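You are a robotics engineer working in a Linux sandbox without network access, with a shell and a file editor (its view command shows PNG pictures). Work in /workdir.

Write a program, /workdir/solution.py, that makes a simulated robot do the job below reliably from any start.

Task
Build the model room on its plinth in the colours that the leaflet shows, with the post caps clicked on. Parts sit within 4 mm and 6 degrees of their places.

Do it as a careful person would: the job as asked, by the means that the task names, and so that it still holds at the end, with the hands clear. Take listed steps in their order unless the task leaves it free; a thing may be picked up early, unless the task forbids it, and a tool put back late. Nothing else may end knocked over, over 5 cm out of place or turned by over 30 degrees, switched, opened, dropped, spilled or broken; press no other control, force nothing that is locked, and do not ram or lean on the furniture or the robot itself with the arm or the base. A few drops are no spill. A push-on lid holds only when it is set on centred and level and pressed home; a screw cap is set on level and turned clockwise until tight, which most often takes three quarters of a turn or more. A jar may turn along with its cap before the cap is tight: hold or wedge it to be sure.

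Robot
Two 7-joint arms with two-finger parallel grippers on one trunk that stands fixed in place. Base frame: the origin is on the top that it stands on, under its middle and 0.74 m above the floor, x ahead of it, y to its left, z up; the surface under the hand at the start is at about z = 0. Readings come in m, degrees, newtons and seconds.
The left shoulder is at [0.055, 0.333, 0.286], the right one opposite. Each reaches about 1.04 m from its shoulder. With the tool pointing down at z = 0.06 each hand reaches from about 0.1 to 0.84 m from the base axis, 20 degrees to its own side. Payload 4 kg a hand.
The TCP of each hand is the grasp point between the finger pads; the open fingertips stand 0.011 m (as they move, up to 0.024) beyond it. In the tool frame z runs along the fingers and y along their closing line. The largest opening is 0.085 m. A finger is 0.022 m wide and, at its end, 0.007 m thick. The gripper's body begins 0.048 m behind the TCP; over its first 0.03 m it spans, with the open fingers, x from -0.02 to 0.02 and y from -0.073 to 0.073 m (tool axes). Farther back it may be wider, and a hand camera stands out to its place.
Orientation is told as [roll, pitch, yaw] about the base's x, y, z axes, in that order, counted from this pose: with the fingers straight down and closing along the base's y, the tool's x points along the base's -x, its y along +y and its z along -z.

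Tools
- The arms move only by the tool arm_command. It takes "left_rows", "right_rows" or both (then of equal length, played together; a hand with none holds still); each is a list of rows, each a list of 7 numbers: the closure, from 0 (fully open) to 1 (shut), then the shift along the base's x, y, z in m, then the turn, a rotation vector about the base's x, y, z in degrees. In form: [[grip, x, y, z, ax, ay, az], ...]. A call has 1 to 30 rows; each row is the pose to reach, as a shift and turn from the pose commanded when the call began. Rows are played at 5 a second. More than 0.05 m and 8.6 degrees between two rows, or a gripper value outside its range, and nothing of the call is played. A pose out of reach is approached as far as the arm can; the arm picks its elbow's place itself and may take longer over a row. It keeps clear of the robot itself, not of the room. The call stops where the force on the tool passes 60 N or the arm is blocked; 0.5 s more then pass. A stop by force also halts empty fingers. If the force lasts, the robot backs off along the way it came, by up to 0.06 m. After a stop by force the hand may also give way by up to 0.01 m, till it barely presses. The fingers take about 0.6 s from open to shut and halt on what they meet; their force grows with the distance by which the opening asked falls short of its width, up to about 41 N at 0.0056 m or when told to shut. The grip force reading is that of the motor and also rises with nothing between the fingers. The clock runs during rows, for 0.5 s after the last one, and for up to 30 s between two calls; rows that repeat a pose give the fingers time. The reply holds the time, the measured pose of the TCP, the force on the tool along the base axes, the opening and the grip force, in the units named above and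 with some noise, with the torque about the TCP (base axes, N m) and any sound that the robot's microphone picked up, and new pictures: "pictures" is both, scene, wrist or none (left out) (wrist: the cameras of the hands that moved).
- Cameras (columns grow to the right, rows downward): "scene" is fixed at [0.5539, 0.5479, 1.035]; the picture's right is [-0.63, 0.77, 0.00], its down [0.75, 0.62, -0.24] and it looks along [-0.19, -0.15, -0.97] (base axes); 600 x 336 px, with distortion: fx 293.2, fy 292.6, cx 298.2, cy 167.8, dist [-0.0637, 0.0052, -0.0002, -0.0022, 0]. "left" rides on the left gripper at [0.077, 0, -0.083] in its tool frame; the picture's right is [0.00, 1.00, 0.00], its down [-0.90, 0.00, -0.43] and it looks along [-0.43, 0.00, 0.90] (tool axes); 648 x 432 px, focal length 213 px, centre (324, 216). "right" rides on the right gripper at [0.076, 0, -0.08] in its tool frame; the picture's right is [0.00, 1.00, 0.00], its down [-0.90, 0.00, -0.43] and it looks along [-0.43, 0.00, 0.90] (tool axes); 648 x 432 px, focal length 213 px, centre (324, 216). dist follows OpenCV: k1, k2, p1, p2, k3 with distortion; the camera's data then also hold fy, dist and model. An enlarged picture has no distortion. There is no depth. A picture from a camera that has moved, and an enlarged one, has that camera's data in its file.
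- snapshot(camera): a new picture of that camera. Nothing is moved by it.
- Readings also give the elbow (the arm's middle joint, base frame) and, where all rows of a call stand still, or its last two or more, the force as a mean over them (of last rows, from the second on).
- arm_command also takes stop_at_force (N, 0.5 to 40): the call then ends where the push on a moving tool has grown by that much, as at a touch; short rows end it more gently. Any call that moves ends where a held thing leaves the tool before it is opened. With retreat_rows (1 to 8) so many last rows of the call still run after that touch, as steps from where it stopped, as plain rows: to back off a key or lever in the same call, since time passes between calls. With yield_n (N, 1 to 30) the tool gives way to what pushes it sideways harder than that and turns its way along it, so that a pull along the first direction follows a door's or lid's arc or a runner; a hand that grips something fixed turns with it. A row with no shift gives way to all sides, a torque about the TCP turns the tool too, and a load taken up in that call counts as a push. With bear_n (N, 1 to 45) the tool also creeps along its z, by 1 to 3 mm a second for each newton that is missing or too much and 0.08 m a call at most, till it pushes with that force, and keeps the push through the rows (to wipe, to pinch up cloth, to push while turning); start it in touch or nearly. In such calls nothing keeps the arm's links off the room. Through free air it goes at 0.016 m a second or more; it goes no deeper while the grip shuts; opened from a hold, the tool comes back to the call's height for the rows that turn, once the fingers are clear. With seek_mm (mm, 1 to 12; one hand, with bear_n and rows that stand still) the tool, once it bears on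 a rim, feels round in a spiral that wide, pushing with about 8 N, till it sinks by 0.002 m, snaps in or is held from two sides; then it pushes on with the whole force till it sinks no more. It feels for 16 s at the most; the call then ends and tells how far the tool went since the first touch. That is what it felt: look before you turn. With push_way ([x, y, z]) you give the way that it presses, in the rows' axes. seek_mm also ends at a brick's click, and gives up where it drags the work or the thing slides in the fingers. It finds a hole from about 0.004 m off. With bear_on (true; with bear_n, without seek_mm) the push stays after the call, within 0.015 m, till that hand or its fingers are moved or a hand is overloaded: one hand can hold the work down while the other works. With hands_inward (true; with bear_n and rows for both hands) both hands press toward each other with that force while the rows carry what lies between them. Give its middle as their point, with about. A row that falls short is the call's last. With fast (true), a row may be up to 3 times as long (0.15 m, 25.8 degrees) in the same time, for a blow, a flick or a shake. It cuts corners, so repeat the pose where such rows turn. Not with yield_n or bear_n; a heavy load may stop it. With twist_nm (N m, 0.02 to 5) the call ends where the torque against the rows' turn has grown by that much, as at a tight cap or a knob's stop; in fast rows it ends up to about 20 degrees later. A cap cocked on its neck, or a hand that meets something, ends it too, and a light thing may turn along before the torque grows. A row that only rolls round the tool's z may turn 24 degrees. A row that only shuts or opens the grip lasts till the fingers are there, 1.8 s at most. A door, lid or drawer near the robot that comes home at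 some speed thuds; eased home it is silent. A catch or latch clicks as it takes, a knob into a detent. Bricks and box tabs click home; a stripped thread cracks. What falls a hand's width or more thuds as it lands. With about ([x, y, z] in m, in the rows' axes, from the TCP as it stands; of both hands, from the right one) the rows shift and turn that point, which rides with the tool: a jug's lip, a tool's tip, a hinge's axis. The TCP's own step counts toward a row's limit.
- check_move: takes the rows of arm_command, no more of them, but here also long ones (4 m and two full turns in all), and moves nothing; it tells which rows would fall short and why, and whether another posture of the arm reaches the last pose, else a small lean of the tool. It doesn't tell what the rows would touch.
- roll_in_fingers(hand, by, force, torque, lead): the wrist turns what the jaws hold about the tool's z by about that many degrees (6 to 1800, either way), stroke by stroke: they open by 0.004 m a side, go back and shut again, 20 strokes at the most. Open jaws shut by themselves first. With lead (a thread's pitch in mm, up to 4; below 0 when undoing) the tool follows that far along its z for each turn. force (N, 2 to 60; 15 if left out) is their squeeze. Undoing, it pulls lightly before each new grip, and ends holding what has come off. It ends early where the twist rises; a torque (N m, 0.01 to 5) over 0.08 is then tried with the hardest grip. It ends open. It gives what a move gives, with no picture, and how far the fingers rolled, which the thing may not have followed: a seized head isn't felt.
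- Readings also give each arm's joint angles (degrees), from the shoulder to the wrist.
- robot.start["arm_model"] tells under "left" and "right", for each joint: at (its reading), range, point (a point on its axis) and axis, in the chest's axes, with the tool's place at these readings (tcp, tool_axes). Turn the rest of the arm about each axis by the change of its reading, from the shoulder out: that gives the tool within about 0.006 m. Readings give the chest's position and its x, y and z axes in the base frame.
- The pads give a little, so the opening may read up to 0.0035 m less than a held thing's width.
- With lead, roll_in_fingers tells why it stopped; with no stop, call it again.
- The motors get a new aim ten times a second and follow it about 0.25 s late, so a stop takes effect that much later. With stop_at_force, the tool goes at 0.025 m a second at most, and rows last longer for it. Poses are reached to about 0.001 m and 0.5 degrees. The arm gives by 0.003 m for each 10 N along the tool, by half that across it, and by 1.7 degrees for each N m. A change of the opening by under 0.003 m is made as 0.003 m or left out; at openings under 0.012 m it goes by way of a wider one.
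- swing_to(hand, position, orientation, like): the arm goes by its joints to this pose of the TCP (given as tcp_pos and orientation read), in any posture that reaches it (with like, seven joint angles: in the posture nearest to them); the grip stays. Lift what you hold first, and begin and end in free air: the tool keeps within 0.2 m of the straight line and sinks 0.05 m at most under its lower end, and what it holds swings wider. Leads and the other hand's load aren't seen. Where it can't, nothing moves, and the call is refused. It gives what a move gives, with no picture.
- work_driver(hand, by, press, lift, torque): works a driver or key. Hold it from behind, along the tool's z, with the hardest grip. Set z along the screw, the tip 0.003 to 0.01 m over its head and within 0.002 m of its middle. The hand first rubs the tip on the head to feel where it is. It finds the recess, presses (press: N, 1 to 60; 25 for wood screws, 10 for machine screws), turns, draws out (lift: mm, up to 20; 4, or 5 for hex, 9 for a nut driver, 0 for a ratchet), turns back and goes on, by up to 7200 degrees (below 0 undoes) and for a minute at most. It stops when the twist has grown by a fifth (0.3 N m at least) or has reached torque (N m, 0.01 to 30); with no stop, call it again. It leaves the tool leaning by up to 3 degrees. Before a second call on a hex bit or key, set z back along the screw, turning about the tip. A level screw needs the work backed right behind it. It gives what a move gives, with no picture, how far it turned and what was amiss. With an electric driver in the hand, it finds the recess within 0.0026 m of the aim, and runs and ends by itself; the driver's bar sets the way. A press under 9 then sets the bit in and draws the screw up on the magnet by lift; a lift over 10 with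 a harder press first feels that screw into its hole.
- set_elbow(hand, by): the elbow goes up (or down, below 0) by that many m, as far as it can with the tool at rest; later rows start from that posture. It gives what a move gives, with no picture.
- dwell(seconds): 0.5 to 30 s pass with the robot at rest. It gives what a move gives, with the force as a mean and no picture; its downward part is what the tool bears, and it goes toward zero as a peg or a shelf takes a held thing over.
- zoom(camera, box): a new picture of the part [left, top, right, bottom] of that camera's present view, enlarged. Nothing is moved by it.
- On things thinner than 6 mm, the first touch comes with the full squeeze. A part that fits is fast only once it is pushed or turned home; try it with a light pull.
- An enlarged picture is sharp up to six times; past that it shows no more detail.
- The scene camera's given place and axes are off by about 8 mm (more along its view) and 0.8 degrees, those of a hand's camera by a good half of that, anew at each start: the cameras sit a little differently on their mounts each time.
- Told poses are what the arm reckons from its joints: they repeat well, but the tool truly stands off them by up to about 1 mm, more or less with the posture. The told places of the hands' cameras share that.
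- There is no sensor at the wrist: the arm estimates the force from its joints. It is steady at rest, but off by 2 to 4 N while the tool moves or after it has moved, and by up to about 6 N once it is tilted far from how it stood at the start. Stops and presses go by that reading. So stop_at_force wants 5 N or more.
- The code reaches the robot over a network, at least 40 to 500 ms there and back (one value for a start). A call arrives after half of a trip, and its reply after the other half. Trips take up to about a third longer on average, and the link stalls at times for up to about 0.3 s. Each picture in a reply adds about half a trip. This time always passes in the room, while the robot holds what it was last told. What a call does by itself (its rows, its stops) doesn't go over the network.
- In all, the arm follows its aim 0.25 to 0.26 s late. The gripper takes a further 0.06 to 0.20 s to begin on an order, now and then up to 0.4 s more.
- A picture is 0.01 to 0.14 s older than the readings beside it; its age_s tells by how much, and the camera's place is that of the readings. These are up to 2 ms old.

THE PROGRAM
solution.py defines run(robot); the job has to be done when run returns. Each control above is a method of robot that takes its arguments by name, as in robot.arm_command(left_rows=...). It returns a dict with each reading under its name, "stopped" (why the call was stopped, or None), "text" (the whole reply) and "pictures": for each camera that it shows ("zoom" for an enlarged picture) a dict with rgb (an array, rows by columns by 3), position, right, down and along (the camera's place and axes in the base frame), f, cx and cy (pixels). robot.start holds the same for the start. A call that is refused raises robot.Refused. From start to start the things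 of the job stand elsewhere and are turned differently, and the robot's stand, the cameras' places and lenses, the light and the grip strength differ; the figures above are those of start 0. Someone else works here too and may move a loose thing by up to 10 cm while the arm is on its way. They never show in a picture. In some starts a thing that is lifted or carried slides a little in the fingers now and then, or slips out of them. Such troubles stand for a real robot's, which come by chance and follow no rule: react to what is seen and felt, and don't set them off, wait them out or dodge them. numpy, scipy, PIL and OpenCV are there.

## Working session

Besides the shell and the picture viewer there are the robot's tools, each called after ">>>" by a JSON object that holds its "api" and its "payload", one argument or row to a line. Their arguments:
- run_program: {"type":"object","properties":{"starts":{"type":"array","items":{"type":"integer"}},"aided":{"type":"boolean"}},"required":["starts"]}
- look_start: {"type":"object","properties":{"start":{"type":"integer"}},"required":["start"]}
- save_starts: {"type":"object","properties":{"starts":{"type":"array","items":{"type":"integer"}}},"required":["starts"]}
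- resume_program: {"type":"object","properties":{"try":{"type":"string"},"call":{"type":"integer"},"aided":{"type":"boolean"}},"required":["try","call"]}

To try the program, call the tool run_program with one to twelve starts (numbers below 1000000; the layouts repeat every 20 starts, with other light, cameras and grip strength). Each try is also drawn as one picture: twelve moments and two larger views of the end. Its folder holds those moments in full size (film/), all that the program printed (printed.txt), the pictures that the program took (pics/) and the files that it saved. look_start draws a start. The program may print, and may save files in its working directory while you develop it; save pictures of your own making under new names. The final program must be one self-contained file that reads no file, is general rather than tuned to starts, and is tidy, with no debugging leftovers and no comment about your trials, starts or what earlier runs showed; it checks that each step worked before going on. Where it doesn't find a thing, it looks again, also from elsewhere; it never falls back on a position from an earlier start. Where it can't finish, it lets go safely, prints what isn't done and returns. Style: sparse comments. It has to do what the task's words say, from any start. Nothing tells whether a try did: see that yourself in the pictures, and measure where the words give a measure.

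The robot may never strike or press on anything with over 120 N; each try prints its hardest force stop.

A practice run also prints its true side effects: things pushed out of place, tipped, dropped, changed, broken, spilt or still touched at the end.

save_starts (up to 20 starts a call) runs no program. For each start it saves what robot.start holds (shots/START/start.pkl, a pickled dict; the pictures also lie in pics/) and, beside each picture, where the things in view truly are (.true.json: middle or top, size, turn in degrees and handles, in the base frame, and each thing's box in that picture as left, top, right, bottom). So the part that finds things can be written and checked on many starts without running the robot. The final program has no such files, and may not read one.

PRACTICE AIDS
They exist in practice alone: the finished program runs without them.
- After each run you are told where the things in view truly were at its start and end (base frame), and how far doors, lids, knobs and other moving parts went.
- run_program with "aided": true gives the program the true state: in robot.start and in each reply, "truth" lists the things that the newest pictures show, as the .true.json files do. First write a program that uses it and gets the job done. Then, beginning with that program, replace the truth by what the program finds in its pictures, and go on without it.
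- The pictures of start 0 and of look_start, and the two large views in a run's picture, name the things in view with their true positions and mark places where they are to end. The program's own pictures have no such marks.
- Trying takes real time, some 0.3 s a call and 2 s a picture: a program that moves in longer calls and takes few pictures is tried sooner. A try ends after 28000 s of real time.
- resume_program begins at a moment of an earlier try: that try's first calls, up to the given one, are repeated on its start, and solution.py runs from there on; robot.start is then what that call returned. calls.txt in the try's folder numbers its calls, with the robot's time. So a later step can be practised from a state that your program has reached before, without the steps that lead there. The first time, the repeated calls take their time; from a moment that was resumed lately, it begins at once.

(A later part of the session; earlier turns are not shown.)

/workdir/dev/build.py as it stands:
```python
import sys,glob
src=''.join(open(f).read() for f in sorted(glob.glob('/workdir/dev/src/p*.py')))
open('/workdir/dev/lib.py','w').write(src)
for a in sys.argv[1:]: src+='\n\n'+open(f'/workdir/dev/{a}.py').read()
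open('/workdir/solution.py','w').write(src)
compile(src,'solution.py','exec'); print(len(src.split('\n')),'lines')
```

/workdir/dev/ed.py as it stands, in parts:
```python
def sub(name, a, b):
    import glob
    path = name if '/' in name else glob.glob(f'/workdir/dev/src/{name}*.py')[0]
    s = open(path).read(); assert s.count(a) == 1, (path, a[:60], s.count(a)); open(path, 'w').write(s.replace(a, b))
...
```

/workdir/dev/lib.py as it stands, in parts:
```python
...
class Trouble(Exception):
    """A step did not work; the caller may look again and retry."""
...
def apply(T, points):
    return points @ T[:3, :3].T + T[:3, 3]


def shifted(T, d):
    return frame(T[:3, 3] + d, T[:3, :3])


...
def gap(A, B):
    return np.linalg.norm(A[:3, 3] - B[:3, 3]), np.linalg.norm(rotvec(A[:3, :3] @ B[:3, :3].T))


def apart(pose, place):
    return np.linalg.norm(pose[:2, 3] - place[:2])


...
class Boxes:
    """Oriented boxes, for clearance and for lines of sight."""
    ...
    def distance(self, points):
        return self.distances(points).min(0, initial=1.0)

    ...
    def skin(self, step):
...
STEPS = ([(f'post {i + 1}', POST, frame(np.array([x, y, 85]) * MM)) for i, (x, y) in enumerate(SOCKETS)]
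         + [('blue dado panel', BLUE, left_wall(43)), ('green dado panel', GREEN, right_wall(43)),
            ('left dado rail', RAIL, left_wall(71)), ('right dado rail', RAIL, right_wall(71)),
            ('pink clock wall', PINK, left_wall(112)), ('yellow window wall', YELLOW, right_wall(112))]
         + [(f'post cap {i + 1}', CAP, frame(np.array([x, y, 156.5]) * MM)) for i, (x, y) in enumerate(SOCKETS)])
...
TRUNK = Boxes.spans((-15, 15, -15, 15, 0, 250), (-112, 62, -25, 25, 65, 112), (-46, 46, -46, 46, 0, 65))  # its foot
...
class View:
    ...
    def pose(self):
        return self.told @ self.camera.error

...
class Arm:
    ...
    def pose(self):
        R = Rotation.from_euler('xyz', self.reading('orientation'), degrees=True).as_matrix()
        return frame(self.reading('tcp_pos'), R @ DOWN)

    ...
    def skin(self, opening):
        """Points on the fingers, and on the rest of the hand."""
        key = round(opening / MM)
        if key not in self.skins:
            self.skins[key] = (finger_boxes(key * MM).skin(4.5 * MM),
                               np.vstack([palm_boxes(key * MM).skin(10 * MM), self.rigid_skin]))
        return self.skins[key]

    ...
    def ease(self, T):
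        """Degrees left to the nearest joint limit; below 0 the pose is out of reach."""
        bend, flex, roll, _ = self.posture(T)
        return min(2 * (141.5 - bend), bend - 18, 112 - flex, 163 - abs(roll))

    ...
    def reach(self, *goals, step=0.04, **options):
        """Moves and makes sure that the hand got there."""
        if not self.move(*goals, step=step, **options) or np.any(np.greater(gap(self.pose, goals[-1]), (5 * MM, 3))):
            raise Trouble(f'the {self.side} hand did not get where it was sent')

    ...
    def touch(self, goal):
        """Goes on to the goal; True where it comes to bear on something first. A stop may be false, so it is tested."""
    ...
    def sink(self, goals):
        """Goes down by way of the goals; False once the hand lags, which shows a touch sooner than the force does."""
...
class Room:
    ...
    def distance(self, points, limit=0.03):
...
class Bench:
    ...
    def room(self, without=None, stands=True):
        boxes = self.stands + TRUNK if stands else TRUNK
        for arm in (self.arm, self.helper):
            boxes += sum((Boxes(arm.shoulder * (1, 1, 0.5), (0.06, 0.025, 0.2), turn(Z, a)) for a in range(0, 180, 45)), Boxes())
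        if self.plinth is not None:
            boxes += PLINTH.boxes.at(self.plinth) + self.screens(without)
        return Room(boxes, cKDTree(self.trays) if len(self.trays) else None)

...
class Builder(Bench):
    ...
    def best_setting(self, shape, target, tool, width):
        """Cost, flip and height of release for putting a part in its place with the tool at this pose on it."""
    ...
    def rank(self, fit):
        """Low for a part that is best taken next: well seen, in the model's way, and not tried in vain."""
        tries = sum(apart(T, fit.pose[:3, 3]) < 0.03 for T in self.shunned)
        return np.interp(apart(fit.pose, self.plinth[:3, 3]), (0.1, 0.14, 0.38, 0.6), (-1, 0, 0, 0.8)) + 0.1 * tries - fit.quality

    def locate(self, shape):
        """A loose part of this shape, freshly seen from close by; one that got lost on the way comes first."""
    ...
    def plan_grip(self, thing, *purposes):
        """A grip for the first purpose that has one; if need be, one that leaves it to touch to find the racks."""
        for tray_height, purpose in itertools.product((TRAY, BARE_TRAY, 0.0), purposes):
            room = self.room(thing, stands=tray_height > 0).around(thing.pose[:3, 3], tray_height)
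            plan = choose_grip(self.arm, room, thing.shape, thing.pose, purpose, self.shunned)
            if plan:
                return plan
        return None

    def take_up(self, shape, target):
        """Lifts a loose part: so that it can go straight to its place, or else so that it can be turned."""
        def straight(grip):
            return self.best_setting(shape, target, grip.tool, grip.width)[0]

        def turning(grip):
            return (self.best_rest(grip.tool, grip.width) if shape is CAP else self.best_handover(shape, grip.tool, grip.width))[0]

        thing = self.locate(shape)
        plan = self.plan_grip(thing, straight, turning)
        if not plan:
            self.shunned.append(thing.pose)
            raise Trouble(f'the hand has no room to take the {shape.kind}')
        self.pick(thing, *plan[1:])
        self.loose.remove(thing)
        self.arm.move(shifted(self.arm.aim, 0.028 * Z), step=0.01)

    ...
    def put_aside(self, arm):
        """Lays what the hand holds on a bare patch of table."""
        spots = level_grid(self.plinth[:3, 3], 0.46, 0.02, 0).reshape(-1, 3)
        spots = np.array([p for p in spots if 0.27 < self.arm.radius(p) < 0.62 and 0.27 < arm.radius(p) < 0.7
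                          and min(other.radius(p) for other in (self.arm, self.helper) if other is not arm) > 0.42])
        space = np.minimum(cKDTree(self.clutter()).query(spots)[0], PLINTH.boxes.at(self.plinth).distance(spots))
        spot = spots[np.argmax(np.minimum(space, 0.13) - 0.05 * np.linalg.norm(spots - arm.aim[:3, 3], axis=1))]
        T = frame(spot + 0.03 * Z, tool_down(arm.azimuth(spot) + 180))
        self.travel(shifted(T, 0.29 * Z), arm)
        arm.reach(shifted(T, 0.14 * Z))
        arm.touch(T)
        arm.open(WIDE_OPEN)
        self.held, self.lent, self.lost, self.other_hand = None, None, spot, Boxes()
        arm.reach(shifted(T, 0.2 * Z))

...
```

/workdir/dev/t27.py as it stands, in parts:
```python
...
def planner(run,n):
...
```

```bash
cd /workdir && cat dev/src/p4_arm* dev/src/p5_plan*
```

```text
# ---------------------------------------------------------------- the arms

class Link:
    """The robot with its latest readings."""

    def __init__(self, robot):
        self.robot, self.now, self.clicks = robot, dict(robot.start), 0

    def call(self, tool, **arguments):
        try:
            reply = getattr(self.robot, tool)(**arguments)
        except self.robot.Refused as refusal:
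            raise Trouble(f'{tool} was refused: {refusal}') from refusal
        if 'left_tcp_pos' in reply:
            self.now = reply
        self.clicks += any(sound in str(reply.get('heard')) for sound in ('snap', 'click'))
        return reply


def split_pose(R):
    """Tool axes as a lean (a rotation vector) and a yaw."""
    lean = swing(-Z, R[:, 2])
    return rotvec(lean), heading(lean.T @ R @ DOWN @ X)


def join_pose(lean, yaw):
    return turn(lean, np.linalg.norm(lean)) @ tool_down(yaw)


class Arm:
    def __init__(self, link, side):
        self.link, self.side, self.mirror = link, side, 1 if side == 'left' else -1
        start = link.robot.start
        model = start['arm_model'][side]
        joints = np.array(model['point']) + start['chest position']
        self.shoulder = np.array([*joints[0, :2], joints[1, 2]])
        self.upper, self.fore = np.linalg.norm(joints[3] - joints[1]), np.linalg.norm(joints[5] - joints[3])
        self.wrist = np.linalg.norm(np.array(model['tcp']) - model['point'][5])
        self.aim, self.settled = self.pose, 1
        self.opening, self.holding = WIDE_OPEN, False
        self.camera = Camera(start['pictures'][side], self.pose)
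        self.rigid = wrist_boxes() + CAMERA_HOUSING.at(self.camera.mount)
        self.rigid_skin = self.rigid.skin(14 * MM)
        self.skins = {}

    def reading(self, name):
        return np.array(self.link.now[f'{self.side}_{name}'], float)

    @property
    def pose(self):
        R = Rotation.from_euler('xyz', self.reading('orientation'), degrees=True).as_matrix()
        return frame(self.reading('tcp_pos'), R @ DOWN)

    @property
    def width(self):
        return float(self.reading('grip_width'))

    def front(self):
        """The fingers and the palm as they stand."""
        return (finger_boxes(self.width) + palm_boxes(self.width)).at(self.pose)

    def skin(self, opening):
        """Points on the fingers, and on the rest of the hand."""
        key = round(opening / MM)
        if key not in self.skins:
            self.skins[key] = (finger_boxes(key * MM).skin(4.5 * MM),
                               np.vstack([palm_boxes(key * MM).skin(10 * MM), self.rigid_skin]))
        return self.skins[key]

    def radius(self, p):
        return np.linalg.norm((p - self.shoulder)[:2])

    def azimuth(self, p):
        return heading(p - self.shoulder)

    def posture(self, T):
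        """With the elbow up: the bend of the elbow and wrist, the last joint's angle and the elbow's place."""
        tool = T[:3, 2]
        reach = T[:3, 3] - self.wrist * tool - self.shoulder
        d = np.linalg.norm(reach)
        bend = np.degrees(np.arccos(np.clip((d * d - self.upper ** 2 - self.fore ** 2) / (2 * self.upper * self.fore), -1, 1)))
        rise = np.arccos(np.clip((d * d + self.upper ** 2 - self.fore ** 2) / (2 * d * self.upper), -1, 1))
        hinge = unit(np.cross(Z, reach))
        elbow = self.upper * (np.cos(rise) * reach + np.sin(rise) * np.cross(reach, hinge)) / d
        forearm = unit(reach - elbow)
        axis = unit(np.cross(forearm, tool) + 0.25 * hinge)
        roll = np.degrees(np.arctan2(-axis @ T[:3, 0], -axis @ T[:3, 1]))
        return bend, angle(forearm, tool), roll, self.shoulder + elbow

    def ease(self, T):
        """Degrees left to the nearest joint limit; below 0 the pose is out of reach."""
        bend, flex, roll, _ = self.posture(T)
        return min(2 * (141.5 - bend), bend - 18, 112 - flex, 163 - abs(roll))

    def rows(self, poses):
        closure = 1.0 if self.holding else 1 - self.opening / WIDE_OPEN
        return [[float(v) for v in (closure, *(T[:3, 3] - self.aim[:3, 3]), *rotvec(T[:3, :3] @ self.aim[:3, :3].T))]
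                for T in poses]

    def line(self, goals, step=0.04):
        return [T for a, b in zip([self.aim, *goals], goals) for T in steps(a, b, step)]

    def play(self, poses, **options):
        """Plays the poses; False where the arm was stopped."""
        while poses:
            count = 30
            for i, T in enumerate(poses[:30]):
                if gap(self.aim, T)[1] > 165:
                    count = i
                    break
            batch, poses, begun = poses[:count], poses[count:], self.aim
            reply = self.link.call('arm_command', **{f'{self.side}_rows': self.rows(batch)}, pictures='none', **options)
            self.track(reply, begun, batch, 'bear_n' in options)
            if self.holding and (self.width < 3 * MM or 'left the tool' in str(reply['stopped'])):
                self.holding, self.opening = False, self.width
                raise Dropped('the part slipped out of the fingers')
            if reply['stopped']:
                return False
        return True

    def track(self, reply, begun, batch, pressing):
        """Keeps an estimate of the commanded pose, which the rows count from."""
        pose = self.pose
        if "row's line" in str(reply['stopped']):
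            along = [blend(a, b, t) for a, b in zip([begun] + batch, batch) for t in np.linspace(0, 1, 21)]
            self.aim, self.settled = min(along, key=lambda T: np.linalg.norm(T[:3, 3] - pose[:3, 3])), 1
        elif reply['stopped'] or pressing or np.any(np.greater(gap(pose, batch[-1]), (4 * MM, 2))):
            self.aim, self.settled = pose, 0
        elif np.linalg.norm(self.reading('wrist_force')) > 5.5:
            self.aim = batch[-1]
        else:
            self.settled += 1
            self.aim = blend(batch[-1], pose, max(0.25, 1 / self.settled))

    def move(self, *goals, step=0.04, **options):
        return self.play(self.line(goals, step), **options)

    def reach(self, *goals, step=0.04, **options):
        """Moves and makes sure that the hand got there."""
        if not self.move(*goals, step=step, **options) or np.any(np.greater(gap(self.pose, goals[-1]), (5 * MM, 3))):
            raise Trouble(f'the {self.side} hand did not get where it was sent')

    def feel(self, goal, force, step=0.004):
        """Moves slowly; False where it meets something first."""
        return self.move(goal, step=step, stop_at_force=force)

    def touch(self, goal):
        """Goes on to the goal; True where it comes to bear on something first. A stop may be false, so it is tested."""
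        way = unit(goal[:3, 3] - self.aim[:3, 3])
        for _ in range(5):
            self.feel(goal, 7)
            stopped = self.pose
            if (goal - stopped)[:3, 3] @ way < 2 * MM:
                return False
            self.move(shifted(self.aim, 2 * MM * way))
            if (self.pose - stopped)[:3, 3] @ way < 1.2 * MM:
                break
        return True

    def sink(self, goals):
        """Goes down by way of the goals; False once the hand lags, which shows a touch sooner than the force does."""
        lag = 0.0
        for i, goal in enumerate(goals):
            height, asked = self.pose[2, 3], self.aim[2, 3] - goal[2, 3]
            free = self.feel(goal, 9)
            lag += (i > 0) * (asked - height + self.pose[2, 3])
            if not free or lag > 1.3 * MM:
                return False
        return True

    def seek(self):
        self.play([self.aim] * 2, bear_n=12, seek_mm=3, push_way=[0, 0, -1])

    def tip(self):
        return apply(self.pose, fingertip(self.width) * Z)

    def press(self, force, over):
        """Pushes down from a touch, up to that force or a click, with the fingertips kept over a point.

        The arm gives sideways under load, so each step steers it back. Returns how high the fingertips stood at the end.
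        """
        start, clicks = shifted(self.aim, (over - self.tip()) * (1, 1, 0)), self.link.clicks
        for _ in range(24):
            aside = np.clip(0.7 * (over - self.tip()), -MM, MM) + self.aim[:3, 3] - start[:3, 3]
            goal = shifted(start, np.r_[np.clip(aside[:2], -8 * MM, 8 * MM), self.aim[2, 3] - start[2, 3] - 2.5 * MM])
            if not self.play([goal]):
                break
            self.aim = goal
            if self.link.clicks > clicks or self.reading('wrist_force')[2] > force:
                break
        height = self.tip()[2]
        self.move(start, shifted(start, 0.025 * Z), step=0.008)
        return height

    def open(self, opening):
        if self.holding or abs(opening - self.opening) > 2 * MM:
            self.opening, self.holding = min(opening, WIDE_OPEN), False
            self.play([self.aim])

    def grip(self):
        self.opening = 0.0
        self.play([self.aim])
        self.holding = self.width > 3 * MM
        return self.width

    def route(self, start, goal, winding):
        """A straight way that keeps off the arm's own column and the trunk, with the yaw wound the given way."""
        (lean0, yaw0), (lean1, yaw1) = split_pose(start[:3, :3]), split_pose(goal[:3, :3])
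        twist = wrap(yaw1 - yaw0)
        twist -= winding * 360 * np.sign(twist)
        n = int(np.ceil(max(gap(start, goal)[0] / 0.036, np.hypot(twist, np.linalg.norm(lean1 - lean0)) / 7.6, 1)))
        poses = []
        for t in np.arange(1, n + 1) / n:
            p = start[:3, 3] + t * (goal[:3, 3] - start[:3, 3])
            for axis, radius in ((self.shoulder, 0.27), (np.zeros(3), 0.15)):
                p = kept_off(p, axis, min(apart(start, axis), apart(goal, axis), radius))
            poses.append(frame(p, join_pose(lean0 + t * (lean1 - lean0), yaw0 + t * twist)))
        return poses

    def winding(self, start, goal):
        """0 or 1: the way round that keeps the last joint off its stop."""
        joint = self.reading('joint angles')[6] * self.mirror
        first = self.posture(start)[2]
        if abs(first) > 120 and abs(joint) > 100 and gap(start, self.aim)[1] < 30 and first * joint < 0:
            first -= 360 * np.sign(first)
        ends = []
        for winding in (0, 1):
            rolls = [first] + [self.posture(T)[2] for T in self.route(start, goal, winding)[::-3][::-1]]
            ends.append(abs(np.unwrap(rolls, period=360)[-1]))
        return int(ends[1] < ends[0])

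    def twisted(self):
        """Near its own column the arm may drift into a posture that runs the first joint against its stop."""
        joints = self.reading('joint angles')
        return abs(joints[0]) > 150 or (joints[1] < -20 and abs(joints[0] * self.mirror + self.azimuth(self.aim[:3, 3])) > 90)

    def untwist(self):
        """Swings back to the usual posture, high up and with the upper arm upright, where the hand hardly has to move."""
        self.move(shifted(self.aim, max(0.0, 0.35 - self.aim[2, 3]) * Z))
        for out in (np.clip(self.azimuth(self.aim[:3, 3]), -15, 15), 35 * self.mirror):
            wrist = self.shoulder + 0.305 * bearing(out) + 0.375 * Z
            goal = frame(wrist + self.wrist * self.aim[:3, 2], self.aim[:3, :3])
            roll = self.posture(goal)[2]
            goal = turned(goal, turn(Z, roll - np.clip(roll, -120, 120)), wrist)
            self.move(*self.route(self.aim, goal, self.winding(self.aim, goal)))
            bend, flex, roll, _ = self.posture(goal)
            with contextlib.suppress(Trouble):
                self.link.call('swing_to', hand=self.side, position=goal[:3, 3].tolist(),
                               orientation=Rotation.from_matrix(goal[:3, :3] @ DOWN).as_euler('xyz', degrees=True).tolist(),
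                               like=np.array([-out * self.mirror, 0, 0, bend, 0, flex, roll * self.mirror]).tolist())
                self.aim, self.settled = self.pose, 0
                return

    def raise_elbow(self):
        low = self.posture(self.pose)[3][2] - self.reading('elbow')[2]
        if low > 0.05:
            self.link.call('set_elbow', hand=self.side, by=float(low))
            self.settled = 0


# ---------------------------------------------------------------- choosing how to hold a part

TRAY, BARE_TRAY = 9.5 * MM, 7 * MM  # with its ribs, and without


def cheapest(options):
    return min(options, key=lambda option: option[0], default=(np.inf, None))


class Room:
    """What a hand has to keep clear of: boxes, the table, and patches of tray near the work."""

    def __init__(self, boxes, trays=None, tray_height=TRAY):
        self.boxes, self.trays, self.tray_height = boxes, trays, tray_height

    def around(self, point, tray_height=TRAY):
        return Room(self.boxes.near(point, 0.4), self.trays, tray_height)

    def height(self, points):
        above = points[:, 2].copy()
        low = above < TRAY + 4 * MM
        if self.trays and low.any():
            above[low] -= self.tray_height * (self.trays.query(points[low, :2])[0] < 2.5 * MM)
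        return above.min()

    def distance(self, points, limit=0.03):
        low, high = points.min(0) - limit, points.max(0) + limit
        extent = np.einsum('nij,nj->ni', np.abs(self.boxes.R), self.boxes.half)
        least = limit
        for i in np.flatnonzero(np.all((self.boxes.centre + extent > low) & (self.boxes.centre - extent < high), 1)):
            near = points[np.all(np.abs(points - self.boxes.centre[i]) < extent[i] + least, 1)]
            if len(near):
                least = min(least, Boxes(self.boxes.centre[i], self.boxes.half[i], self.boxes.R[i]).distance(near).min())
        return least

    def strain(self, arm, T, opening, way=Z, rises=(0, 0.02, 0.05)):
        """The cost of bringing the hand to this pose along the way; infinite where it cannot be there."""
        ease = arm.ease(T)
        if ease < 1:
            return np.inf
        fingers, body = (apply(T, points) for points in arm.skin(opening))
        if self.height(fingers) < 1.2 * MM or body[:, 2].min() < 12 * MM:
            return np.inf
        slack = 1.0
        for rise in rises:
            slack = min(slack, 2 * (self.distance(fingers + rise * way) - 1.2 * MM), self.distance(body + rise * way) - 5 * MM)
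            if slack < 0:
                return np.inf
        ease = min(ease, arm.ease(shifted(T, 0.1 * way)))
        if ease < 1:
            return np.inf
        return (2 * np.exp(-slack / (4 * MM)) + 2 * np.exp(-ease / 6) + 2 * ramp(body[:, 2].min(), 0.05, 0.012)
                + (angle(T[:3, 2], -Z) / 30) ** 2)


class Grip:
    def __init__(self, shape, R, spot, bite, width):
        self.width, self.across = width * MM, abs(R[2, 1]) > 0.5
        tip = fingertip(self.width)
        self.tool = frame(np.array(spot) * MM + (bite * MM - tip) * R[:, 2], R)
        pad = np.array([(x, self.width / 2 - 1.2 * MM, z) for x in np.arange(-10, 11, 2) * MM
                        for z in tip - np.arange(0.5, 37, 1) * MM])
        self.touch = np.count_nonzero(shape.boxes.distance(apply(self.tool, pad)) < 0)
        self.cost = 0.0


@functools.cache
def grips(shape):
    """Ways to hold the shape, best first; its flips give the others."""
    length, thickness, height = shape.size / MM
    pitches = [p * s for p in (0, 5, 10, 15, 20, 25, 32, 40, 48, 56) for s in (1, -1)][1:]
    steep = [p * s for p in range(65, 160, 10) for s in (1, -1)]
    if shape is CAP:
        ways = itertools.product(pitches + steep, [(0, 0, -2)], (7.5, 6, 4.5, 3, 1.5, 0, -1.5))
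    elif shape is POST:
        ways = itertools.product(pitches + steep[:8], [(0, 0, z) for z in (44, 20, 0)], (24, 16, 9, 5, 2))
    elif shape is RAIL:
        ways = itertools.product(pitches[:15], [(x, 0, 0) for x in (0, -15, 15, -30, 30)], (5, 3.5, 2, 0.5, -1, -2.5))
    else:
        spots = [(x, 0, height / 2 - 12) for x in (0, -12, 12, -25, 25, -45, 45)]
        ways = list(itertools.product(pitches + steep[:6], spots, (18, 11, 4, 0) if shape.kind == 'wall' else (13, 10, 4, 1, -2)))
        ways += itertools.product((150, 165, 180, 195, 210), [(0, 0, 12 - height / 2)], (10, 4))
    found = [Grip(shape, tool_down(0, pitch), spot, bite, thickness) for pitch, spot, bite in ways]
    if length > 100:
        ways = itertools.product((0, 180), pitches[:11], (0, -18, 18, -45, 45), (9, 6, 4.5, 3, 1.6, 0.5, -1.5, -3.3))
        found += [Grip(shape, turn(X, 90) @ tool_down(yaw, pitch), (x, 0, 0), bite, height) for yaw, pitch, x, bite in ways]
    for across in (False, True):
        family = [grip for grip in found if grip.across == across and grip.touch]
        for grip in family:
            share = grip.touch / max(other.touch for other in family)
            middle = grip.tool[:3, 3] + 0.012 * grip.tool[:3, 2]
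            lever = abs(middle[0]) / {'wall': 0.004, 'dado': 0.008}.get(shape.kind, 0.025)
            grip.cost = -3 * np.log(share) + lever + (shape is POST) * abs(middle[2] - 0.032) / 0.04
            if shape.kind == 'wall':  # a swivel shows only while the camera sees the wall's end face
                grip.cost += 2 * ramp(abs(apply(grip.tool, np.array([77, 0, -83]) * MM)[0]) - length / 2 * MM, 0.025, 0.01)
    return sorted((grip for grip in found if grip.touch > 8), key=lambda grip: grip.cost)


def helper_grips(shape):
    """Holds on an end of a part, with the part upright when the hand is level and its camera is underneath."""
    if shape is POST:
        grip = Grip(shape, axes(Y, X), (0, 0, -42), 10, 22)
    else:
        grip = Grip(shape, axes(Y, X), (-65, 0, 0), 36, shape.size[1] / MM)
    return [flip @ grip.tool for flip in shape.flips]


def approach(T):
    """The way out from a grip: as nearly upward as the pads allow."""
    return unit(Z - T[2, 1] * T[:3, 1])


def choose_touch(arm, room, point):
    """The cheapest (cost, tool pose) with the shut fingertips on the point."""
    leans = [np.eye(3)] + [turn(bearing(arm.azimuth(point) + side), by) for by in (12, 24) for side in range(0, 360, 90)]
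    turns = [lean @ tool_down(yaw) for lean in leans for yaw in range(0, 360, 15)]
    options = [frame(point - fingertip(0) * R[:, 2], R) for R in turns]
    return cheapest((room.strain(arm, shifted(T, 6 * MM * Z), 0) + gap(T, arm.aim)[1] / 180 + angle(T[:3, 2], -Z) / 6, T)
                    for T in options)


def choose_shift(arm, plinth, clutter, parts):
    """The shortest way for the plinth, clear of the clutter, to where the hand has room over the model and beside it."""
    places = apply(plinth, np.array([T[:3, 3] for _, _, T in STEPS[:5]]))
    middles = np.reshape([part.pose[:3, 3] * (1, 1, 0) for part in parts], (-1, 3))
    base = PLINTH.boxes.at(plinth)
    clutter = clutter[base.distance(clutter) < 0.21]

    def cost(shift):
        cramped = max(0, *(least - arm.radius(p + shift) for least, p in zip((0.225, 0.225, 0.225, 0.252, 0.252), places)))
        to_model = np.linalg.norm((middles[:, None] - places - shift)[..., :2], axis=2).min(1)
        crowded = np.maximum(0.08 - to_model, 0.042 - base.distance(middles - shift)).clip(0).sum()
        return 5 * cramped + 2 * crowded + np.linalg.norm(shift)

    options = [(cost(np.zeros(3)), np.zeros(3))]
    for degrees in range(-88, 89, 4):
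        for shift in np.arange(0.01, 0.2, 0.004)[:, None] * bearing(arm.azimuth(plinth[:3, 3]) + degrees):
            if np.count_nonzero(base.distance(clutter - shift) < 5 * MM) > 2:
                break
            options.append((cost(shift), shift))
    return cheapest(options)[1]


def choose_grip(arm, room, shape, pose, afterwards, shunned):
    """The cheapest (cost, pose of the part, grip, opening) for which afterwards(grip) has a finite cost too."""
    options = []
    for flip in shape.flips:
        for grip in grips(shape):
            T = pose @ flip @ grip.tool
            if T[2, 2] < -0.5 and abs(T[2, 1]) < 0.8:
                options.append((grip.cost + (np.degrees(np.arccos(min(1, -T[2, 2]))) / 30) ** 2, len(options), flip, grip, T))
    best, later = None, {}
    for bound, _, flip, grip, T in sorted(options):
        if best and bound >= best[0]:
            break
        if later.get(grip, 0) + bound >= (best[0] if best else np.inf):
            continue
        cost, opening = min((room.strain(arm, T, opening, approach(T)) + extra, opening) for extra, opening in (
            (0, min(grip.width + 16 * MM, WIDE_OPEN)), (1, grip.width + 8 * MM)))
        if cost == np.inf or room.height(apply(T, arm.skin(grip.width)[0])) < 1.2 * MM:
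            continue
        if grip not in later:
            later[grip] = afterwards(grip)
        cost += grip.cost + later[grip] + sum(3.0 for S in shunned if np.all(np.less(gap(S, T), (12 * MM, 25))))
        if cost < (best[0] if best else np.inf):
            best = cost, pose @ flip, grip, opening
    return best
```

```bash
cd /workdir && cat dev/src/p6_job*; cat dev/t63.py dev/t64.py; cat dev/ed.py; cat dev/t27.py
```

```text
# ---------------------------------------------------------------- looking round the table

LOOKOUT = 0.205
BORDER = Boxes.spans((-95, 95, 61, 95, 0, 22), (-95, -61, -95, 95, 0, 22), (87, 95, -95, 95, 0, 22), (-95, 95, -95, -87, 0, 22))
ON_TABLE = leeway((25, 25, 0.4), (0.05, 0.05, 8))
FINE = (3, 2, 1.2, 1.2)


def outline(shape, pose, margin):
    return Boxes((0, 0, 0), shape.size / 2 + margin).at(pose).corners()[0]


def level_grid(middle, reach, step, height):
    ticks = np.arange(-reach, reach, step)
    return np.stack(np.meshgrid(ticks + middle[0], ticks + middle[1], [height]), -1)[:, :, 0]


def levelled(pose):
    """The pose, turned so that its axis nearest to the vertical is vertical."""
    axis = pose[:3, np.abs(pose[2, :3]).argmax()]
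    return turned(pose, swing(axis, Z * np.sign(axis[2])), pose[:3, 3])


class Bench:
    """The arms, and what is known of the plinth and the parts."""

    def __init__(self, robot):
        self.link = Link(robot)
        self.arm, self.helper = Arm(self.link, 'left'), Arm(self.link, 'right')
        self.plinth = None
        self.built, self.loose, self.leads = {}, [], []
        self.stands, self.other_hand, self.trays = Boxes(), Boxes(), ()
        self.held, self.sweeps, self.overview = None, 0, []

    def look(self, points=None, arm=None):
        arm = arm or self.arm
        if points is None:
            picture = self.link.call('snapshot', camera=arm.side)['pictures'][arm.side]
        else:
            picture = self.link.call('zoom', camera=arm.side, box=arm.camera.frame_box(arm.pose, points))['pictures']['zoom']
        return View(picture, arm.camera, arm.front())

    def structure(self, without=None):
        return sum((shape.boxes.at(self.plinth @ T) for name, (shape, T) in self.built.items() if name != without), Boxes())

    def screens(self, without=None):
        """All known things but the plinth and one loose or built part."""
        return sum((thing.shape.boxes.at(thing.pose) for thing in self.loose if thing is not without),
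                   self.structure(without) + self.other_hand)

    def room(self, without=None, stands=True):
        boxes = self.stands + TRUNK if stands else TRUNK
        for arm in (self.arm, self.helper):
            boxes += sum((Boxes(arm.shoulder * (1, 1, 0.5), (0.06, 0.025, 0.2), turn(Z, a)) for a in range(0, 180, 45)), Boxes())
        if self.plinth is not None:
            boxes += PLINTH.boxes.at(self.plinth) + self.screens(without)
        return Room(boxes, cKDTree(self.trays) if len(self.trays) else None)

    def travel(self, goal, arm=None):
        """Up, across at the lowest clear height, and down to the goal."""
        arm = arm or self.arm
        if arm.twisted() and self.helper.aim[2, 2] < -0.5 and gap(arm.aim, goal)[0] > 0.012:
            arm.untwist()
        start, winding = arm.aim, arm.winding(arm.aim, goal)
        distance, degrees = gap(start, goal)
        if distance < 0.012 and degrees < 6:
            return arm.reach(goal)
        points = np.vstack([skin[::2] for skin in arm.skin(max(arm.opening, arm.width))])
        if self.held and arm is self.arm:
            part = apply(self.held[1], self.held[0].skin)
            points = np.vstack([points, part, part - 0.015 * goal[2, :3]])
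        height, room = max(start[2, 3], goal[2, 3]), self.room()
        route = arm.route(*(shifted(T, (height - T[2, 3]) * Z) for T in (start, goal)), winding)
        lift, floor = 0.0, 0.08 if np.linalg.norm((start - goal)[:2, 3]) > 0.06 else 0.03
        for T in route:
            low = apply(T, points)
            low = low[low[:, 2] < min(low[:, 2].min() + 0.15, 0.2)]
            while len(low) and lift < 0.3 and (low[:, 2].min() + lift < floor or room.distance(low + lift * Z) < 0.012):
                lift += 0.01
        route = [shifted(T, lift * Z) for T in route]
        arm.move(shifted(start, (height + lift - start[2, 3]) * Z), *route, goal)
        if np.any(np.greater(gap(arm.pose, goal), (5 * MM, 3))):
            raise Trouble(f'the {arm.side} hand did not get where it was sent')
        arm.raise_elbow()

    def vantage(self, place, yaw, height=LOOKOUT):
        """The hand over the place, or as near to that as it can be; at yaw 0 the camera is on the far side."""
        arm = self.arm
        out = arm.azimuth(place)
        p = arm.shoulder * (1, 1, 0) + np.clip(arm.radius(place), 0.22, 0.64) * bearing(out) + height * Z
        return frame(kept_off(p, np.zeros(3), 0.15), tool_down(out + 180 + yaw))

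    def circle(self, place, points, yaws=(-115, 0, 115), height=LOOKOUT):
        """Views of the points from several sides."""
        views, roll = [], self.arm.posture(self.arm.aim)[2]
        for yaw in sorted(yaws, reverse=roll < 0):
            self.travel(self.vantage(place, yaw, height))
            views.append(self.look(points))
        return views

    def park(self, arm):
        yaw = np.clip(-arm.posture(arm.aim)[2], -120, 120)
        self.travel(frame(arm.shoulder * (1, 1, 0) + (0.3, 0, 0.33), tool_down(180 + yaw)), arm)

    def spot_plinth(self):
        """A first idea of where the plinth is."""
        pictures, arms = self.link.robot.start['pictures'], (self.arm, self.helper)
        views = [View(pictures[arm.side], arm.camera, arm.front()) for arm in arms]
        views.append(View(pictures['scene'], Camera(pictures['scene'])))
        for out in (0, 30, -30, None):
            guesses = [guess for view in views for guess in plinth_guesses(view) if guess[0] > 0.64]
            if guesses:
                return max(guesses, key=lambda guess: guess[0])[1]
            for arm in arms if out is not None else ():
                self.travel(frame(arm.shoulder * (1, 1, 0) + 0.34 * bearing(out) + 0.3 * Z, tool_down(out + 180)), arm)
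            views = [self.look(arm=arm) for arm in arms]
        raise Trouble('the plinth is nowhere in sight')

    def set_up(self):
        """Picks the working arm, finds its camera's true place and colour cast on the plinth, and surveys the table."""
        place = self.spot_plinth()[:3, 3]
        self.arm, self.helper = sorted((self.arm, self.helper), key=lambda arm: arm.radius(place))
        self.park(self.helper)
        for _ in range(4):
            self.travel(self.vantage(place, np.clip(-self.arm.posture(self.arm.aim)[2], -90, 90), 0.27))
            guesses = plinth_guesses(self.look())
            if not guesses:
                continue
            place = guesses[0][1][:3, 3]
            views = self.circle(place, outline(PLINTH, guesses[0][1], 0.02), (-135, -45, 45, 135))
            fit = Fit(PLINTH, guesses[0][1], views, ON_TABLE, reach=(16, 12, 9, 7, 5) + FINE, camera=self.arm.camera)
            if fit.score > 0.75:
                break
            self.arm.camera.error = np.eye(4)
        else:
            raise Trouble('the plinth could not be measured')
        self.plinth = fit.pose
        balance_on_plinth(views, self.plinth)
        self.sweep(views)

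    def sweep(self, plinth_views=()):
        """Looks over the table, each time from other places, and notes where parts seem to be."""
        arm, centre = self.arm, self.plinth[:3, 3]
        span, outward = (54, 80, 45, 100)[self.sweeps % 4], 0.04 * (self.sweeps % 3)
        ends = np.clip(arm.azimuth(centre) + np.array([-span, span]), *sorted((-72 * arm.mirror, 110 * arm.mirror)))
        ends = sorted(ends, key=lambda out: abs(out - arm.azimuth(arm.aim[:3, 3])))
        self.sweeps += 1
        self.overview = []
        for i, out in enumerate(np.linspace(*ends, 1 + round(np.ptp(ends) / 18))):
            radius = max(arm.radius(centre), 0.25) + (0.09 + outward) * (i % 2 == self.sweeps % 2)
            self.travel(self.vantage(arm.shoulder + radius * bearing(out), 0, 0.26))
            self.overview.append(self.look())
        if plinth_views:
            self.plinth = Fit(PLINTH, self.plinth, plinth_views + self.overview, ON_TABLE, reach=FINE, camera=arm.camera).pose
        self.leads = [fit for fit in self.detect(self.overview, centre, 0.5)
                      if fit.quality > 0.25 and 0.09 < arm.radius(fit.pose[:3, 3]) < 0.8 and fit.pose[0, 3] > -0.1
                      and apart(self.helper.aim, fit.pose[:3, 3]) > 0.2]
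        for lead in self.leads:
            fresh = all(gap(lead.pose, thing.pose)[0] > 0.02 for thing in self.loose)
            if fresh and lead.quality > 0.75 and self.rests(lead) and not self.over_plinth(lead):
                self.loose.append(lead)

    def clutter(self):
        """Points round the plinth where the last sweep did not show bare table, or where a part lies."""
        cells, plinth = level_grid(self.plinth[:3, 3], 0.52, 4 * MM, 0), PLINTH.boxes.at(self.plinth)
        taken = share_seen(self.overview, 'table', cells, self.screens() + plinth) < 0.3
        cells = cells[ndimage.binary_opening(taken, np.ones((3, 3)))]
        parts = [apply(thing.pose, thing.shape.skin) * (1, 1, 0) for thing in self.loose]
        points = np.vstack([cells[plinth.distance(cells) > 0.012], *parts])
        return points[plinth.distance(points) > 5 * MM]

    def detect(self, views, centre, radius, hints=()):
        """Fits for all that looks like a loose part, best first."""
        known = self.structure()
        shapes = [shape for shape in PARTS if shape is GREY or any(shape is s and name not in self.built for name, s, _ in STEPS)]
        hull = Hull(views, {shape.colour for shape in shapes}, centre, radius, BORDER.at(self.plinth) + known)
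        known += PLINTH.boxes.at(self.plinth)
        things = candidates(hull, shapes) + [[(hint.shape, hint.pose)] for hint in hints if hint.shape in shapes]
        fits = sorted((best_fit(guesses, views, known) for guesses in things), key=lambda fit: -fit.quality)
        kept = []
        for fit in fits:
            taken = sum((other.shape.boxes.at(other.pose) for other in kept), known)
            clearance = taken.distance(apply(fit.pose, fit.shape.skin))
            separate = np.mean(clearance < 1 * MM) < 0.45 and np.mean(clearance < -1.5 * MM) < 0.12
            twin = fit.shape.kind in PANELS and any(other.shape is fit.shape and gap(other.pose, fit.pose)[0] < 0.1 for other in kept)
            if separate and not twin and (fit.shape is not CAP or taken.distance(fit.pose[None, :3, 3]) > 3 * MM):
                kept.append(fit)
        return kept

    def inspect(self, place, height=LOOKOUT):
        """A close look at the parts round a place."""
        region = np.array([(x, y, z) for x in (-0.11, 0.11) for y in (-0.11, 0.11) for z in (0, 0.1)]) + place * (1, 1, 0)
        views = self.circle(place, region, height=height)
        self.track_plinth(views, needed=False)
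        hints = [thing for thing in self.loose + self.leads if apart(thing.pose, place) < 0.1]
        found = [fit for fit in self.detect(views, place, 0.17, hints)
                 if fit.quality > 0.4 and (apart(fit.pose, place) < 0.1 or not self.over_plinth(fit))]
        self.leads = [lead for lead in self.leads if apart(lead.pose, place) > 0.05]
        self.loose = [thing for thing in self.loose if thing not in hints
                      and all(gap(thing.pose, fit.pose)[0] > 0.02 for fit in found)] + found
        for i, thing in enumerate(self.loose):
            if thing in found:
                self.loose[i] = self.refine(thing, views)
        self.loose = [thing for thing in self.loose if self.rests(thing)
                      and thing.quality > max({CAP: 0.7, GREY: 0}.get(thing.shape, 0.55), 0.7 * self.over_plinth(thing))]
        for thing in self.loose:
            if thing.shape is POST and thing.pose[2, 2] > 0.99 and self.stands.distance(thing.pose[None, :3, 3]) > 0.07:
                self.stands += Boxes.spans((-19, 19, -19, 19, -90, -64)).at(thing.pose)
        cells = level_grid(place, 0.1, 2 * MM, TRAY)
        tray = ndimage.uniform_filter(share_seen(views, 'tray', cells, self.screens()), 3) > 0.6
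        self.trays = cells[ndimage.binary_opening(tray, np.ones((4, 4)))][:, :2]

    def rests(self, thing):
        """Whether there is anything that could bear the part up; if not, it was only seen by mistake."""
        points = apply(thing.pose, thing.shape.skin)
        return points[:, 2].min() < 0.034 or self.screens(thing).distance(points).min() < 3 * MM

    def over_plinth(self, thing):
        """There the model's own white edges may pass for a part."""
        return np.abs(apply(inv(self.plinth), thing.pose[:3, 3])[:2]).max() < 0.1

    def refine(self, thing, views):
        """The part's pose with its neighbours taken into account; level, if that fits as well."""
        screens, shape = self.screens(thing) + PLINTH.boxes.at(self.plinth), thing.shape
        guesses = cap_guesses(thing.pose[:3, 3]) if shape is CAP else [thing.pose]
        free = max((Fit(shape, T, views, leeway(8, 15), screens) for T in guesses),
                   key=lambda fit: fit.quality - angle(fit.pose[:3, 2], Z) / 1000)
        flat = frame(free.pose[:3, 3]) if shape is CAP else levelled(free.pose)
        level = Fit(shape, flat, views, leeway(5, np.where(np.abs(flat[2, :3]) > 0.9, 5, 0.05)), screens, (5,) + FINE)
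        return level if level.quality > free.quality - (0.025 if shape is CAP else 0.18) else free

    def track_plinth(self, views, needed=True, held=Boxes()):
        """Follows the plinth, which is loose; True if it is where it was thought to be."""
        fit = Fit(PLINTH, self.plinth, views, ON_TABLE, self.screens() + held, (7, 5) + FINE)
        if fit.score > 0.5 and fit.count > 60:
            if needed or gap(fit.pose, self.plinth)[0] > 2 * MM:
                self.plinth = fit.pose
            return True
        return False

    def find_plinth(self):
        """Looks for a plinth that has moved, with what stands on it."""
        was = self.plinth
        near = sorted(itertools.product((0, -0.025, 0.025), (0, -0.025, 0.025), (0, -16, 16, -32, 32)), key=np.linalg.norm)
        for yaw, height in ((0, 0.3), (90, 0.33), (-90, 0.33)):
            self.travel(self.vantage(was[:3, 3], yaw, height))
            view = self.look()
            held = self.held[0].boxes.at(self.arm.pose @ self.held[1]) if self.held else Boxes()
            seeds = [was] + [T @ frame(R=turn(Z, a)) for _, T in plinth_guesses(view)[:5] for a in range(0, 360, 90)]
            for x, y, degrees in near:
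                for seed in (T for T in seeds if gap(T, was)[0] < 0.25):
                    guess = shifted(seed, (x, y, 0)) @ frame(R=turn(Z, degrees))
                    for reach in ((14, 10, 7, 5, 3), (5,) + FINE):
                        fit = Fit(PLINTH, guess, [view], ON_TABLE, self.structure().at(guess @ inv(was)) + held, reach)
                        guess = fit.pose
                    if fit.score > 0.7 and fit.count > 100 and self.corner_fits(fit.pose, [view], held):
                        self.plinth = fit.pose
                        return
        raise Trouble('the plinth was not found again')

    def corner_fits(self, pose, views, held):
        """Whether the plinth shows its wide borders where this pose has them, not a quarter turn on."""
        poses = [pose @ frame(R=turn(Z, a)) for a in range(0, 360, 90)]
        scores = [Fit(PLINTH, T, views, ON_TABLE, self.structure().at(T @ inv(self.plinth)) + held, FINE).score for T in poses]
        return np.argmax(scores) == 0
from t27 import *
import lib
b,th=planner('030_start61',253)
arm=b.arm
T0=TRUNK
for k in (5,6):
  name,sh,T=STEPS[k]
  straight=lambda g:b.best_setting(sh,T,g.tool,g.width)[0]
  for thing in [th]+[t for t in b.loose if t.shape is RAIL]:
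    for trunk in (T0,Boxes()):
        lib.TRUNK=trunk
        b2=b; keep=b.loose; b.loose=[t for t in keep if t is not thing]
        p=b.plan_grip(thing,straight); b.loose=keep
        if p:
            G=p[1]@p[2].tool; bo=apply(G,arm.skin(p[3])[1])
            print(name,np.round(thing.pose[:3,3],3),f'{p[0]:.1f}',np.round(p[2].tool[:3,3]*1e3),np.round(G[:3,2],2),f'ease{arm.ease(G):.0f} trunk{min(T0.distance(bo+r*Z).min() for r in (0,.02,.05))*1e3:.0f}')
        else: print(name,None)
print([ (t.shape.kind,np.round(t.pose[:3,3],3)) for t in b.loose])
lib.TRUNK=Boxes()
p=b.plan_grip(th,straight); G=p[1]@p[2].tool; sk=arm.skin(p[3])[1]; bo=apply(G,sk)
for i in range(3):
    B=Boxes(T0.centre[i],T0.half[i],T0.R[i]); d=B.distance(bo); j=d.argmin(); print(i,d[j]*1e3,np.round(bo[j]*1e3),np.round(sk[j]*1e3))
from t27 import *
import lib
b,th=planner('030_start61',253)
arm=b.arm
T0=TRUNK
name,sh,T=STEPS[5]
straight=lambda g:b.best_setting(sh,T,g.tool,g.width)[0]
for w in (15,):
  lib.TRUNK=Boxes.spans((-w, w, -w, w, 0, 250), (-112, 62, -25, 25, 65, 112), (-46, 46, -46, 46, 0, 65))
  for d in ((0,0,0),(0,-.002,0),(0,.002,0),(0,-.01,0),(.01,.01,0),(0,-.02,0),(0,.02,0),(-.02,0,0),(.02,0,0),(.02,-.02,0)):
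        thing=Thing(RAIL,shifted(th.pose,d))
        p=b.plan_grip(thing,straight)
        if p:
            G=p[1]@p[2].tool; bo=apply(G,arm.skin(p[3])[1])
            print(w,d,f'{p[0]:.1f}',np.round(p[2].tool[:3,3]*1e3),np.round(G[:3,2],2),f'ease{arm.ease(G):.0f} trunk{min(T0.distance(bo+r*Z).min() for r in (0,.02,.05))*1e3:.0f}')
        else: print(w,d,None)
def sub(name, a, b):
    import glob
    path = name if '/' in name else glob.glob(f'/workdir/dev/src/{name}*.py')[0]
    s = open(path).read(); assert s.count(a) == 1, (path, a[:60], s.count(a)); open(path, 'w').write(s.replace(a, b))
def between(name, a, b, new):
    import glob
    path = name if '/' in name else glob.glob(f'/workdir/dev/src/{name}*.py')[0]
    s = open(path).read(); assert s.count(a) == 1, (path, a[:60], s.count(a)); i = s.index(a); j = s.index(b, i + 1) if b else len(s)
    open(path, 'w').write(s[:i] + new + s[j:])
from data import *
def planner(run,n):
    p=pickle.load(open(f'/workdir/runs/{run}/plan{n}.pkl','rb'))
    s=int(run.split('start')[1])%20
    st=pickle.load(open(f'/workdir/shots/{s}/start.pkl','rb'))
    r=FakeRobot(); r.start=st; b=Builder(r)
    if p['side']=='right': b.arm,b.helper=b.helper,b.arm
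    b.loose=[Thing(PARTS[i],T) for i,T in p['loose']]; b.trays=p['trays']; b.stands=Boxes(**p['stands']); b.other_hand=Boxes(**p['other']); b.plinth=p['plinth']
    b.built={n:(s,T) for n,s,T in STEPS if n in p['built']}; b.tops=p['tops']; b.shunned=p['shunned']
    return b,Thing(PARTS[p['thing'][0]],p['thing'][1])
if __name__=='__main__':
    b,th=planner('024_start13',131)
    name,sh,T=STEPS[3]; arm=b.arm
    seat=b.seat(sh,T)[0]; print(seat[:3,3],arm.radius(seat[:3,3]))
    room=b.room().around(seat[:3,3])
    for g in grips(sh)[:40]:
      if abs(g.tool[0,3])<.03 and not g.across:
        out=[]
        for f in sh.flips:
            for early in (0,.016,.034):
                G=shifted(seat@f@g.tool,early*Z)
                fi,bo=(apply(G,p) for p in arm.skin(g.width+8*MM))
                out.append(f"{arm.ease(G):.0f},{arm.ease(shifted(G,.1*Z)):.0f}/{min(room.distance(fi+r*Z) for r in (0,.015,.04,.07))*1e3:.0f},{min(room.distance(bo+r*Z) for r in (0,.015,.04,.07))*1e3:.0f}")
        print(np.round(g.tool[:3,3]*1e3),round(np.degrees(np.arctan2(g.tool[0,2],-g.tool[2,2]))),f'{g.cost:.1f}',' '.join(out))
    print([arm.posture(seat@f@grips(sh)[0].tool)[:3] for f in sh.flips])
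```

```bash
cd /workdir/dev && cat > e65.py <<'EOF'
from ed import *
sub('p6', """    def room(self, without=None, stands=True):
        boxes = self.stands + TRUNK if stands else TRUNK
""", """    def room(self, without=None, wary=True):
        boxes = self.stands + TRUNK if wary else Boxes()
""")
sub('p7', """        \"\"\"Low for a part that is best taken next: well seen, in the model's way, and not tried in vain.\"\"\"
        tries = sum(apart(T, fit.pose[:3, 3]) < 0.03 for T in self.shunned)
        return np.interp(apart(fit.pose, self.plinth[:3, 3]), (0.1, 0.14, 0.38, 0.6), (-1, 0, 0, 0.8)) + 0.1 * tries - fit.quality
""", """        \"\"\"Low for a part that is best taken next: well seen, and in the model's way.\"\"\"
        return np.interp(apart(fit.pose, self.plinth[:3, 3]), (0.1, 0.14, 0.38, 0.6), (-1, 0, 0, 0.8)) - fit.quality
""")
sub('p7', """        \"\"\"A grip for the first purpose that has one; if need be, one that leaves it to touch to find the racks.\"\"\"
""", """        \"\"\"A grip for the first purpose that has one; if need be, one that leaves racks to touch and the trunk to the arm.\"\"\"
""")
sub('p7', "self.room(thing, stands=tray_height > 0)", "self.room(thing, wary=tray_height > 0)")
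sub('p7', """        thing = self.locate(shape)
        plan = self.plan_grip(thing, straight, turning)
        if not plan:
            self.shunned.append(thing.pose)
            raise Trouble(f'the hand has no room to take the {shape.kind}')
""", """        first = self.locate(shape)
        others = [thing for thing in self.loose if thing.shape is shape and thing is not first and thing.quality > 0.9]
        for thing in [first] + sorted(others, key=self.rank):
            plan = self.plan_grip(thing, straight, turning)
            if plan:
                break
        else:
            raise Trouble(f'the hand has no room to take the {shape.kind}')
""")
sub('p7', """        arm.reach(shifted(T, 0.14 * Z))
        arm.touch(T)
""", """        arm.reach(shifted(T, 0.14 * Z))
        arm.sink([shifted(T, height * Z) for height in np.arange(0.135, 0, -0.004)])
""")
EOF
python3 e65.py && cd .. && python3 dev/build.py && grep -n "stands=" dev/*.py dev/src/*.py | head; cd dev; cat > t65.py <<'EOF'
from t27 import *
import glob,os
for run,ns in (('033_start101',(235,244,254,275,284,306,315,324)),('030_start61',(253,))):
  for n in ns:
    if not os.path.exists(f'/workdir/runs/{run}/plan{n}.pkl'): print('none',n); continue
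    b,th=planner(run,n); arm=b.arm
    name,sh,T=[s for s in STEPS if s[0] not in b.built][0]
    straight=lambda g:b.best_setting(sh,T,g.tool,g.width)[0]
    b.loose=[t for t in b.loose if gap(t.pose,th.pose)[0]>.002]
    p=b.plan_grip(th,straight)
    if p:
        G=p[1]@p[2].tool; bo=apply(G,arm.skin(p[3])[1])
        print(n,name,np.round(th.pose[:3,3],3),f'{p[0]:.1f}',np.round(p[2].tool[:3,3]*1e3),np.round(G[:3,2],2),f'ease{arm.ease(G):.0f} trunk{min(TRUNK.distance(bo+r*Z).min() for r in (0,.02,.05))*1e3:.0f}')
    else: print(n,name,np.round(th.pose[:3,3],3),None)
EOF
python3 t65.py
```

```text
2063 lines
dev/debug.py:113:    _pk.dump(dict(thing=P(thing), loose=[P(t) for t in self.loose if t is not thing], trays=self.trays, stands=vars(self.stands), other=vars(self.other_hand), plinth=self.plinth,
dev/e65.py:2:sub('p6', """    def room(self, without=None, stands=True):
dev/e65.py:16:sub('p7', "self.room(thing, stands=tray_height > 0)", "self.room(thing, wary=tray_height > 0)")
dev/sol_021.py:2046:    _pk.dump(dict(thing=P(thing), loose=[P(t) for t in self.loose if t is not thing], trays=self.trays, stands=vars(self.stands), other=vars(self.other_hand), plinth=self.plinth,
dev/sol_022.py:2065:    _pk.dump(dict(thing=P(thing), loose=[P(t) for t in self.loose if t is not thing], trays=self.trays, stands=vars(self.stands), other=vars(self.other_hand), plinth=self.plinth,
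dev/sol_024.py:2072:    _pk.dump(dict(thing=P(thing), loose=[P(t) for t in self.loose if t is not thing], trays=self.trays, stands=vars(self.stands), other=vars(self.other_hand), plinth=self.plinth,
dev/sol_025.py:2107:    _pk.dump(dict(thing=P(thing), loose=[P(t) for t in self.loose if t is not thing], trays=self.trays, stands=vars(self.stands), other=vars(self.other_hand), plinth=self.plinth,
dev/sol_028.py:2121:    _pk.dump(dict(thing=P(thing), loose=[P(t) for t in self.loose if t is not thing], trays=self.trays, stands=vars(self.stands), other=vars(self.other_hand), plinth=self.plinth,
dev/sol_029.py:2151:    _pk.dump(dict(thing=P(thing), loose=[P(t) for t in self.loose if t is not thing], trays=self.trays, stands=vars(self.stands), other=vars(self.other_hand), plinth=self.plinth,
dev/sol_030.py:2171:    _pk.dump(dict(thing=P(thing), loose=[P(t) for t in self.loose if t is not thing], trays=self.trays, stands=vars(self.stands), other=vars(self.other_hand), plinth=self.plinth,
235 left dado rail [0.055 0.159 0.015] 9.1 [-34.   0.  25.] [-0.    0.17 -0.98] ease1 trunk-3
244 left dado rail [0.056 0.159 0.015] 9.0 [-34.   0.  25.] [-0.    0.17 -0.98] ease1 trunk-3
254 left dado rail [0.01  0.159 0.015] None
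275 left dado rail [0.01  0.159 0.014] None
284 left dado rail [0.055 0.159 0.015] 9.0 [-34.   0.  25.] [-0.    0.17 -0.98] ease1 trunk-3
306 left dado rail [0.055 0.159 0.015] 9.0 [-34.   0.  25.] [-0.    0.17 -0.98] ease1 trunk-3
315 left dado rail [0.01  0.159 0.015] None
324 left dado rail [0.056 0.159 0.015] 9.0 [-34.   0.  25.] [-0.    0.17 -0.98] ease1 trunk-3
253 left dado rail [0.01  0.161 0.016] 5.0 [ 7.  0. 22.] [ 0.    0.34 -0.94] ease5 trunk10
```

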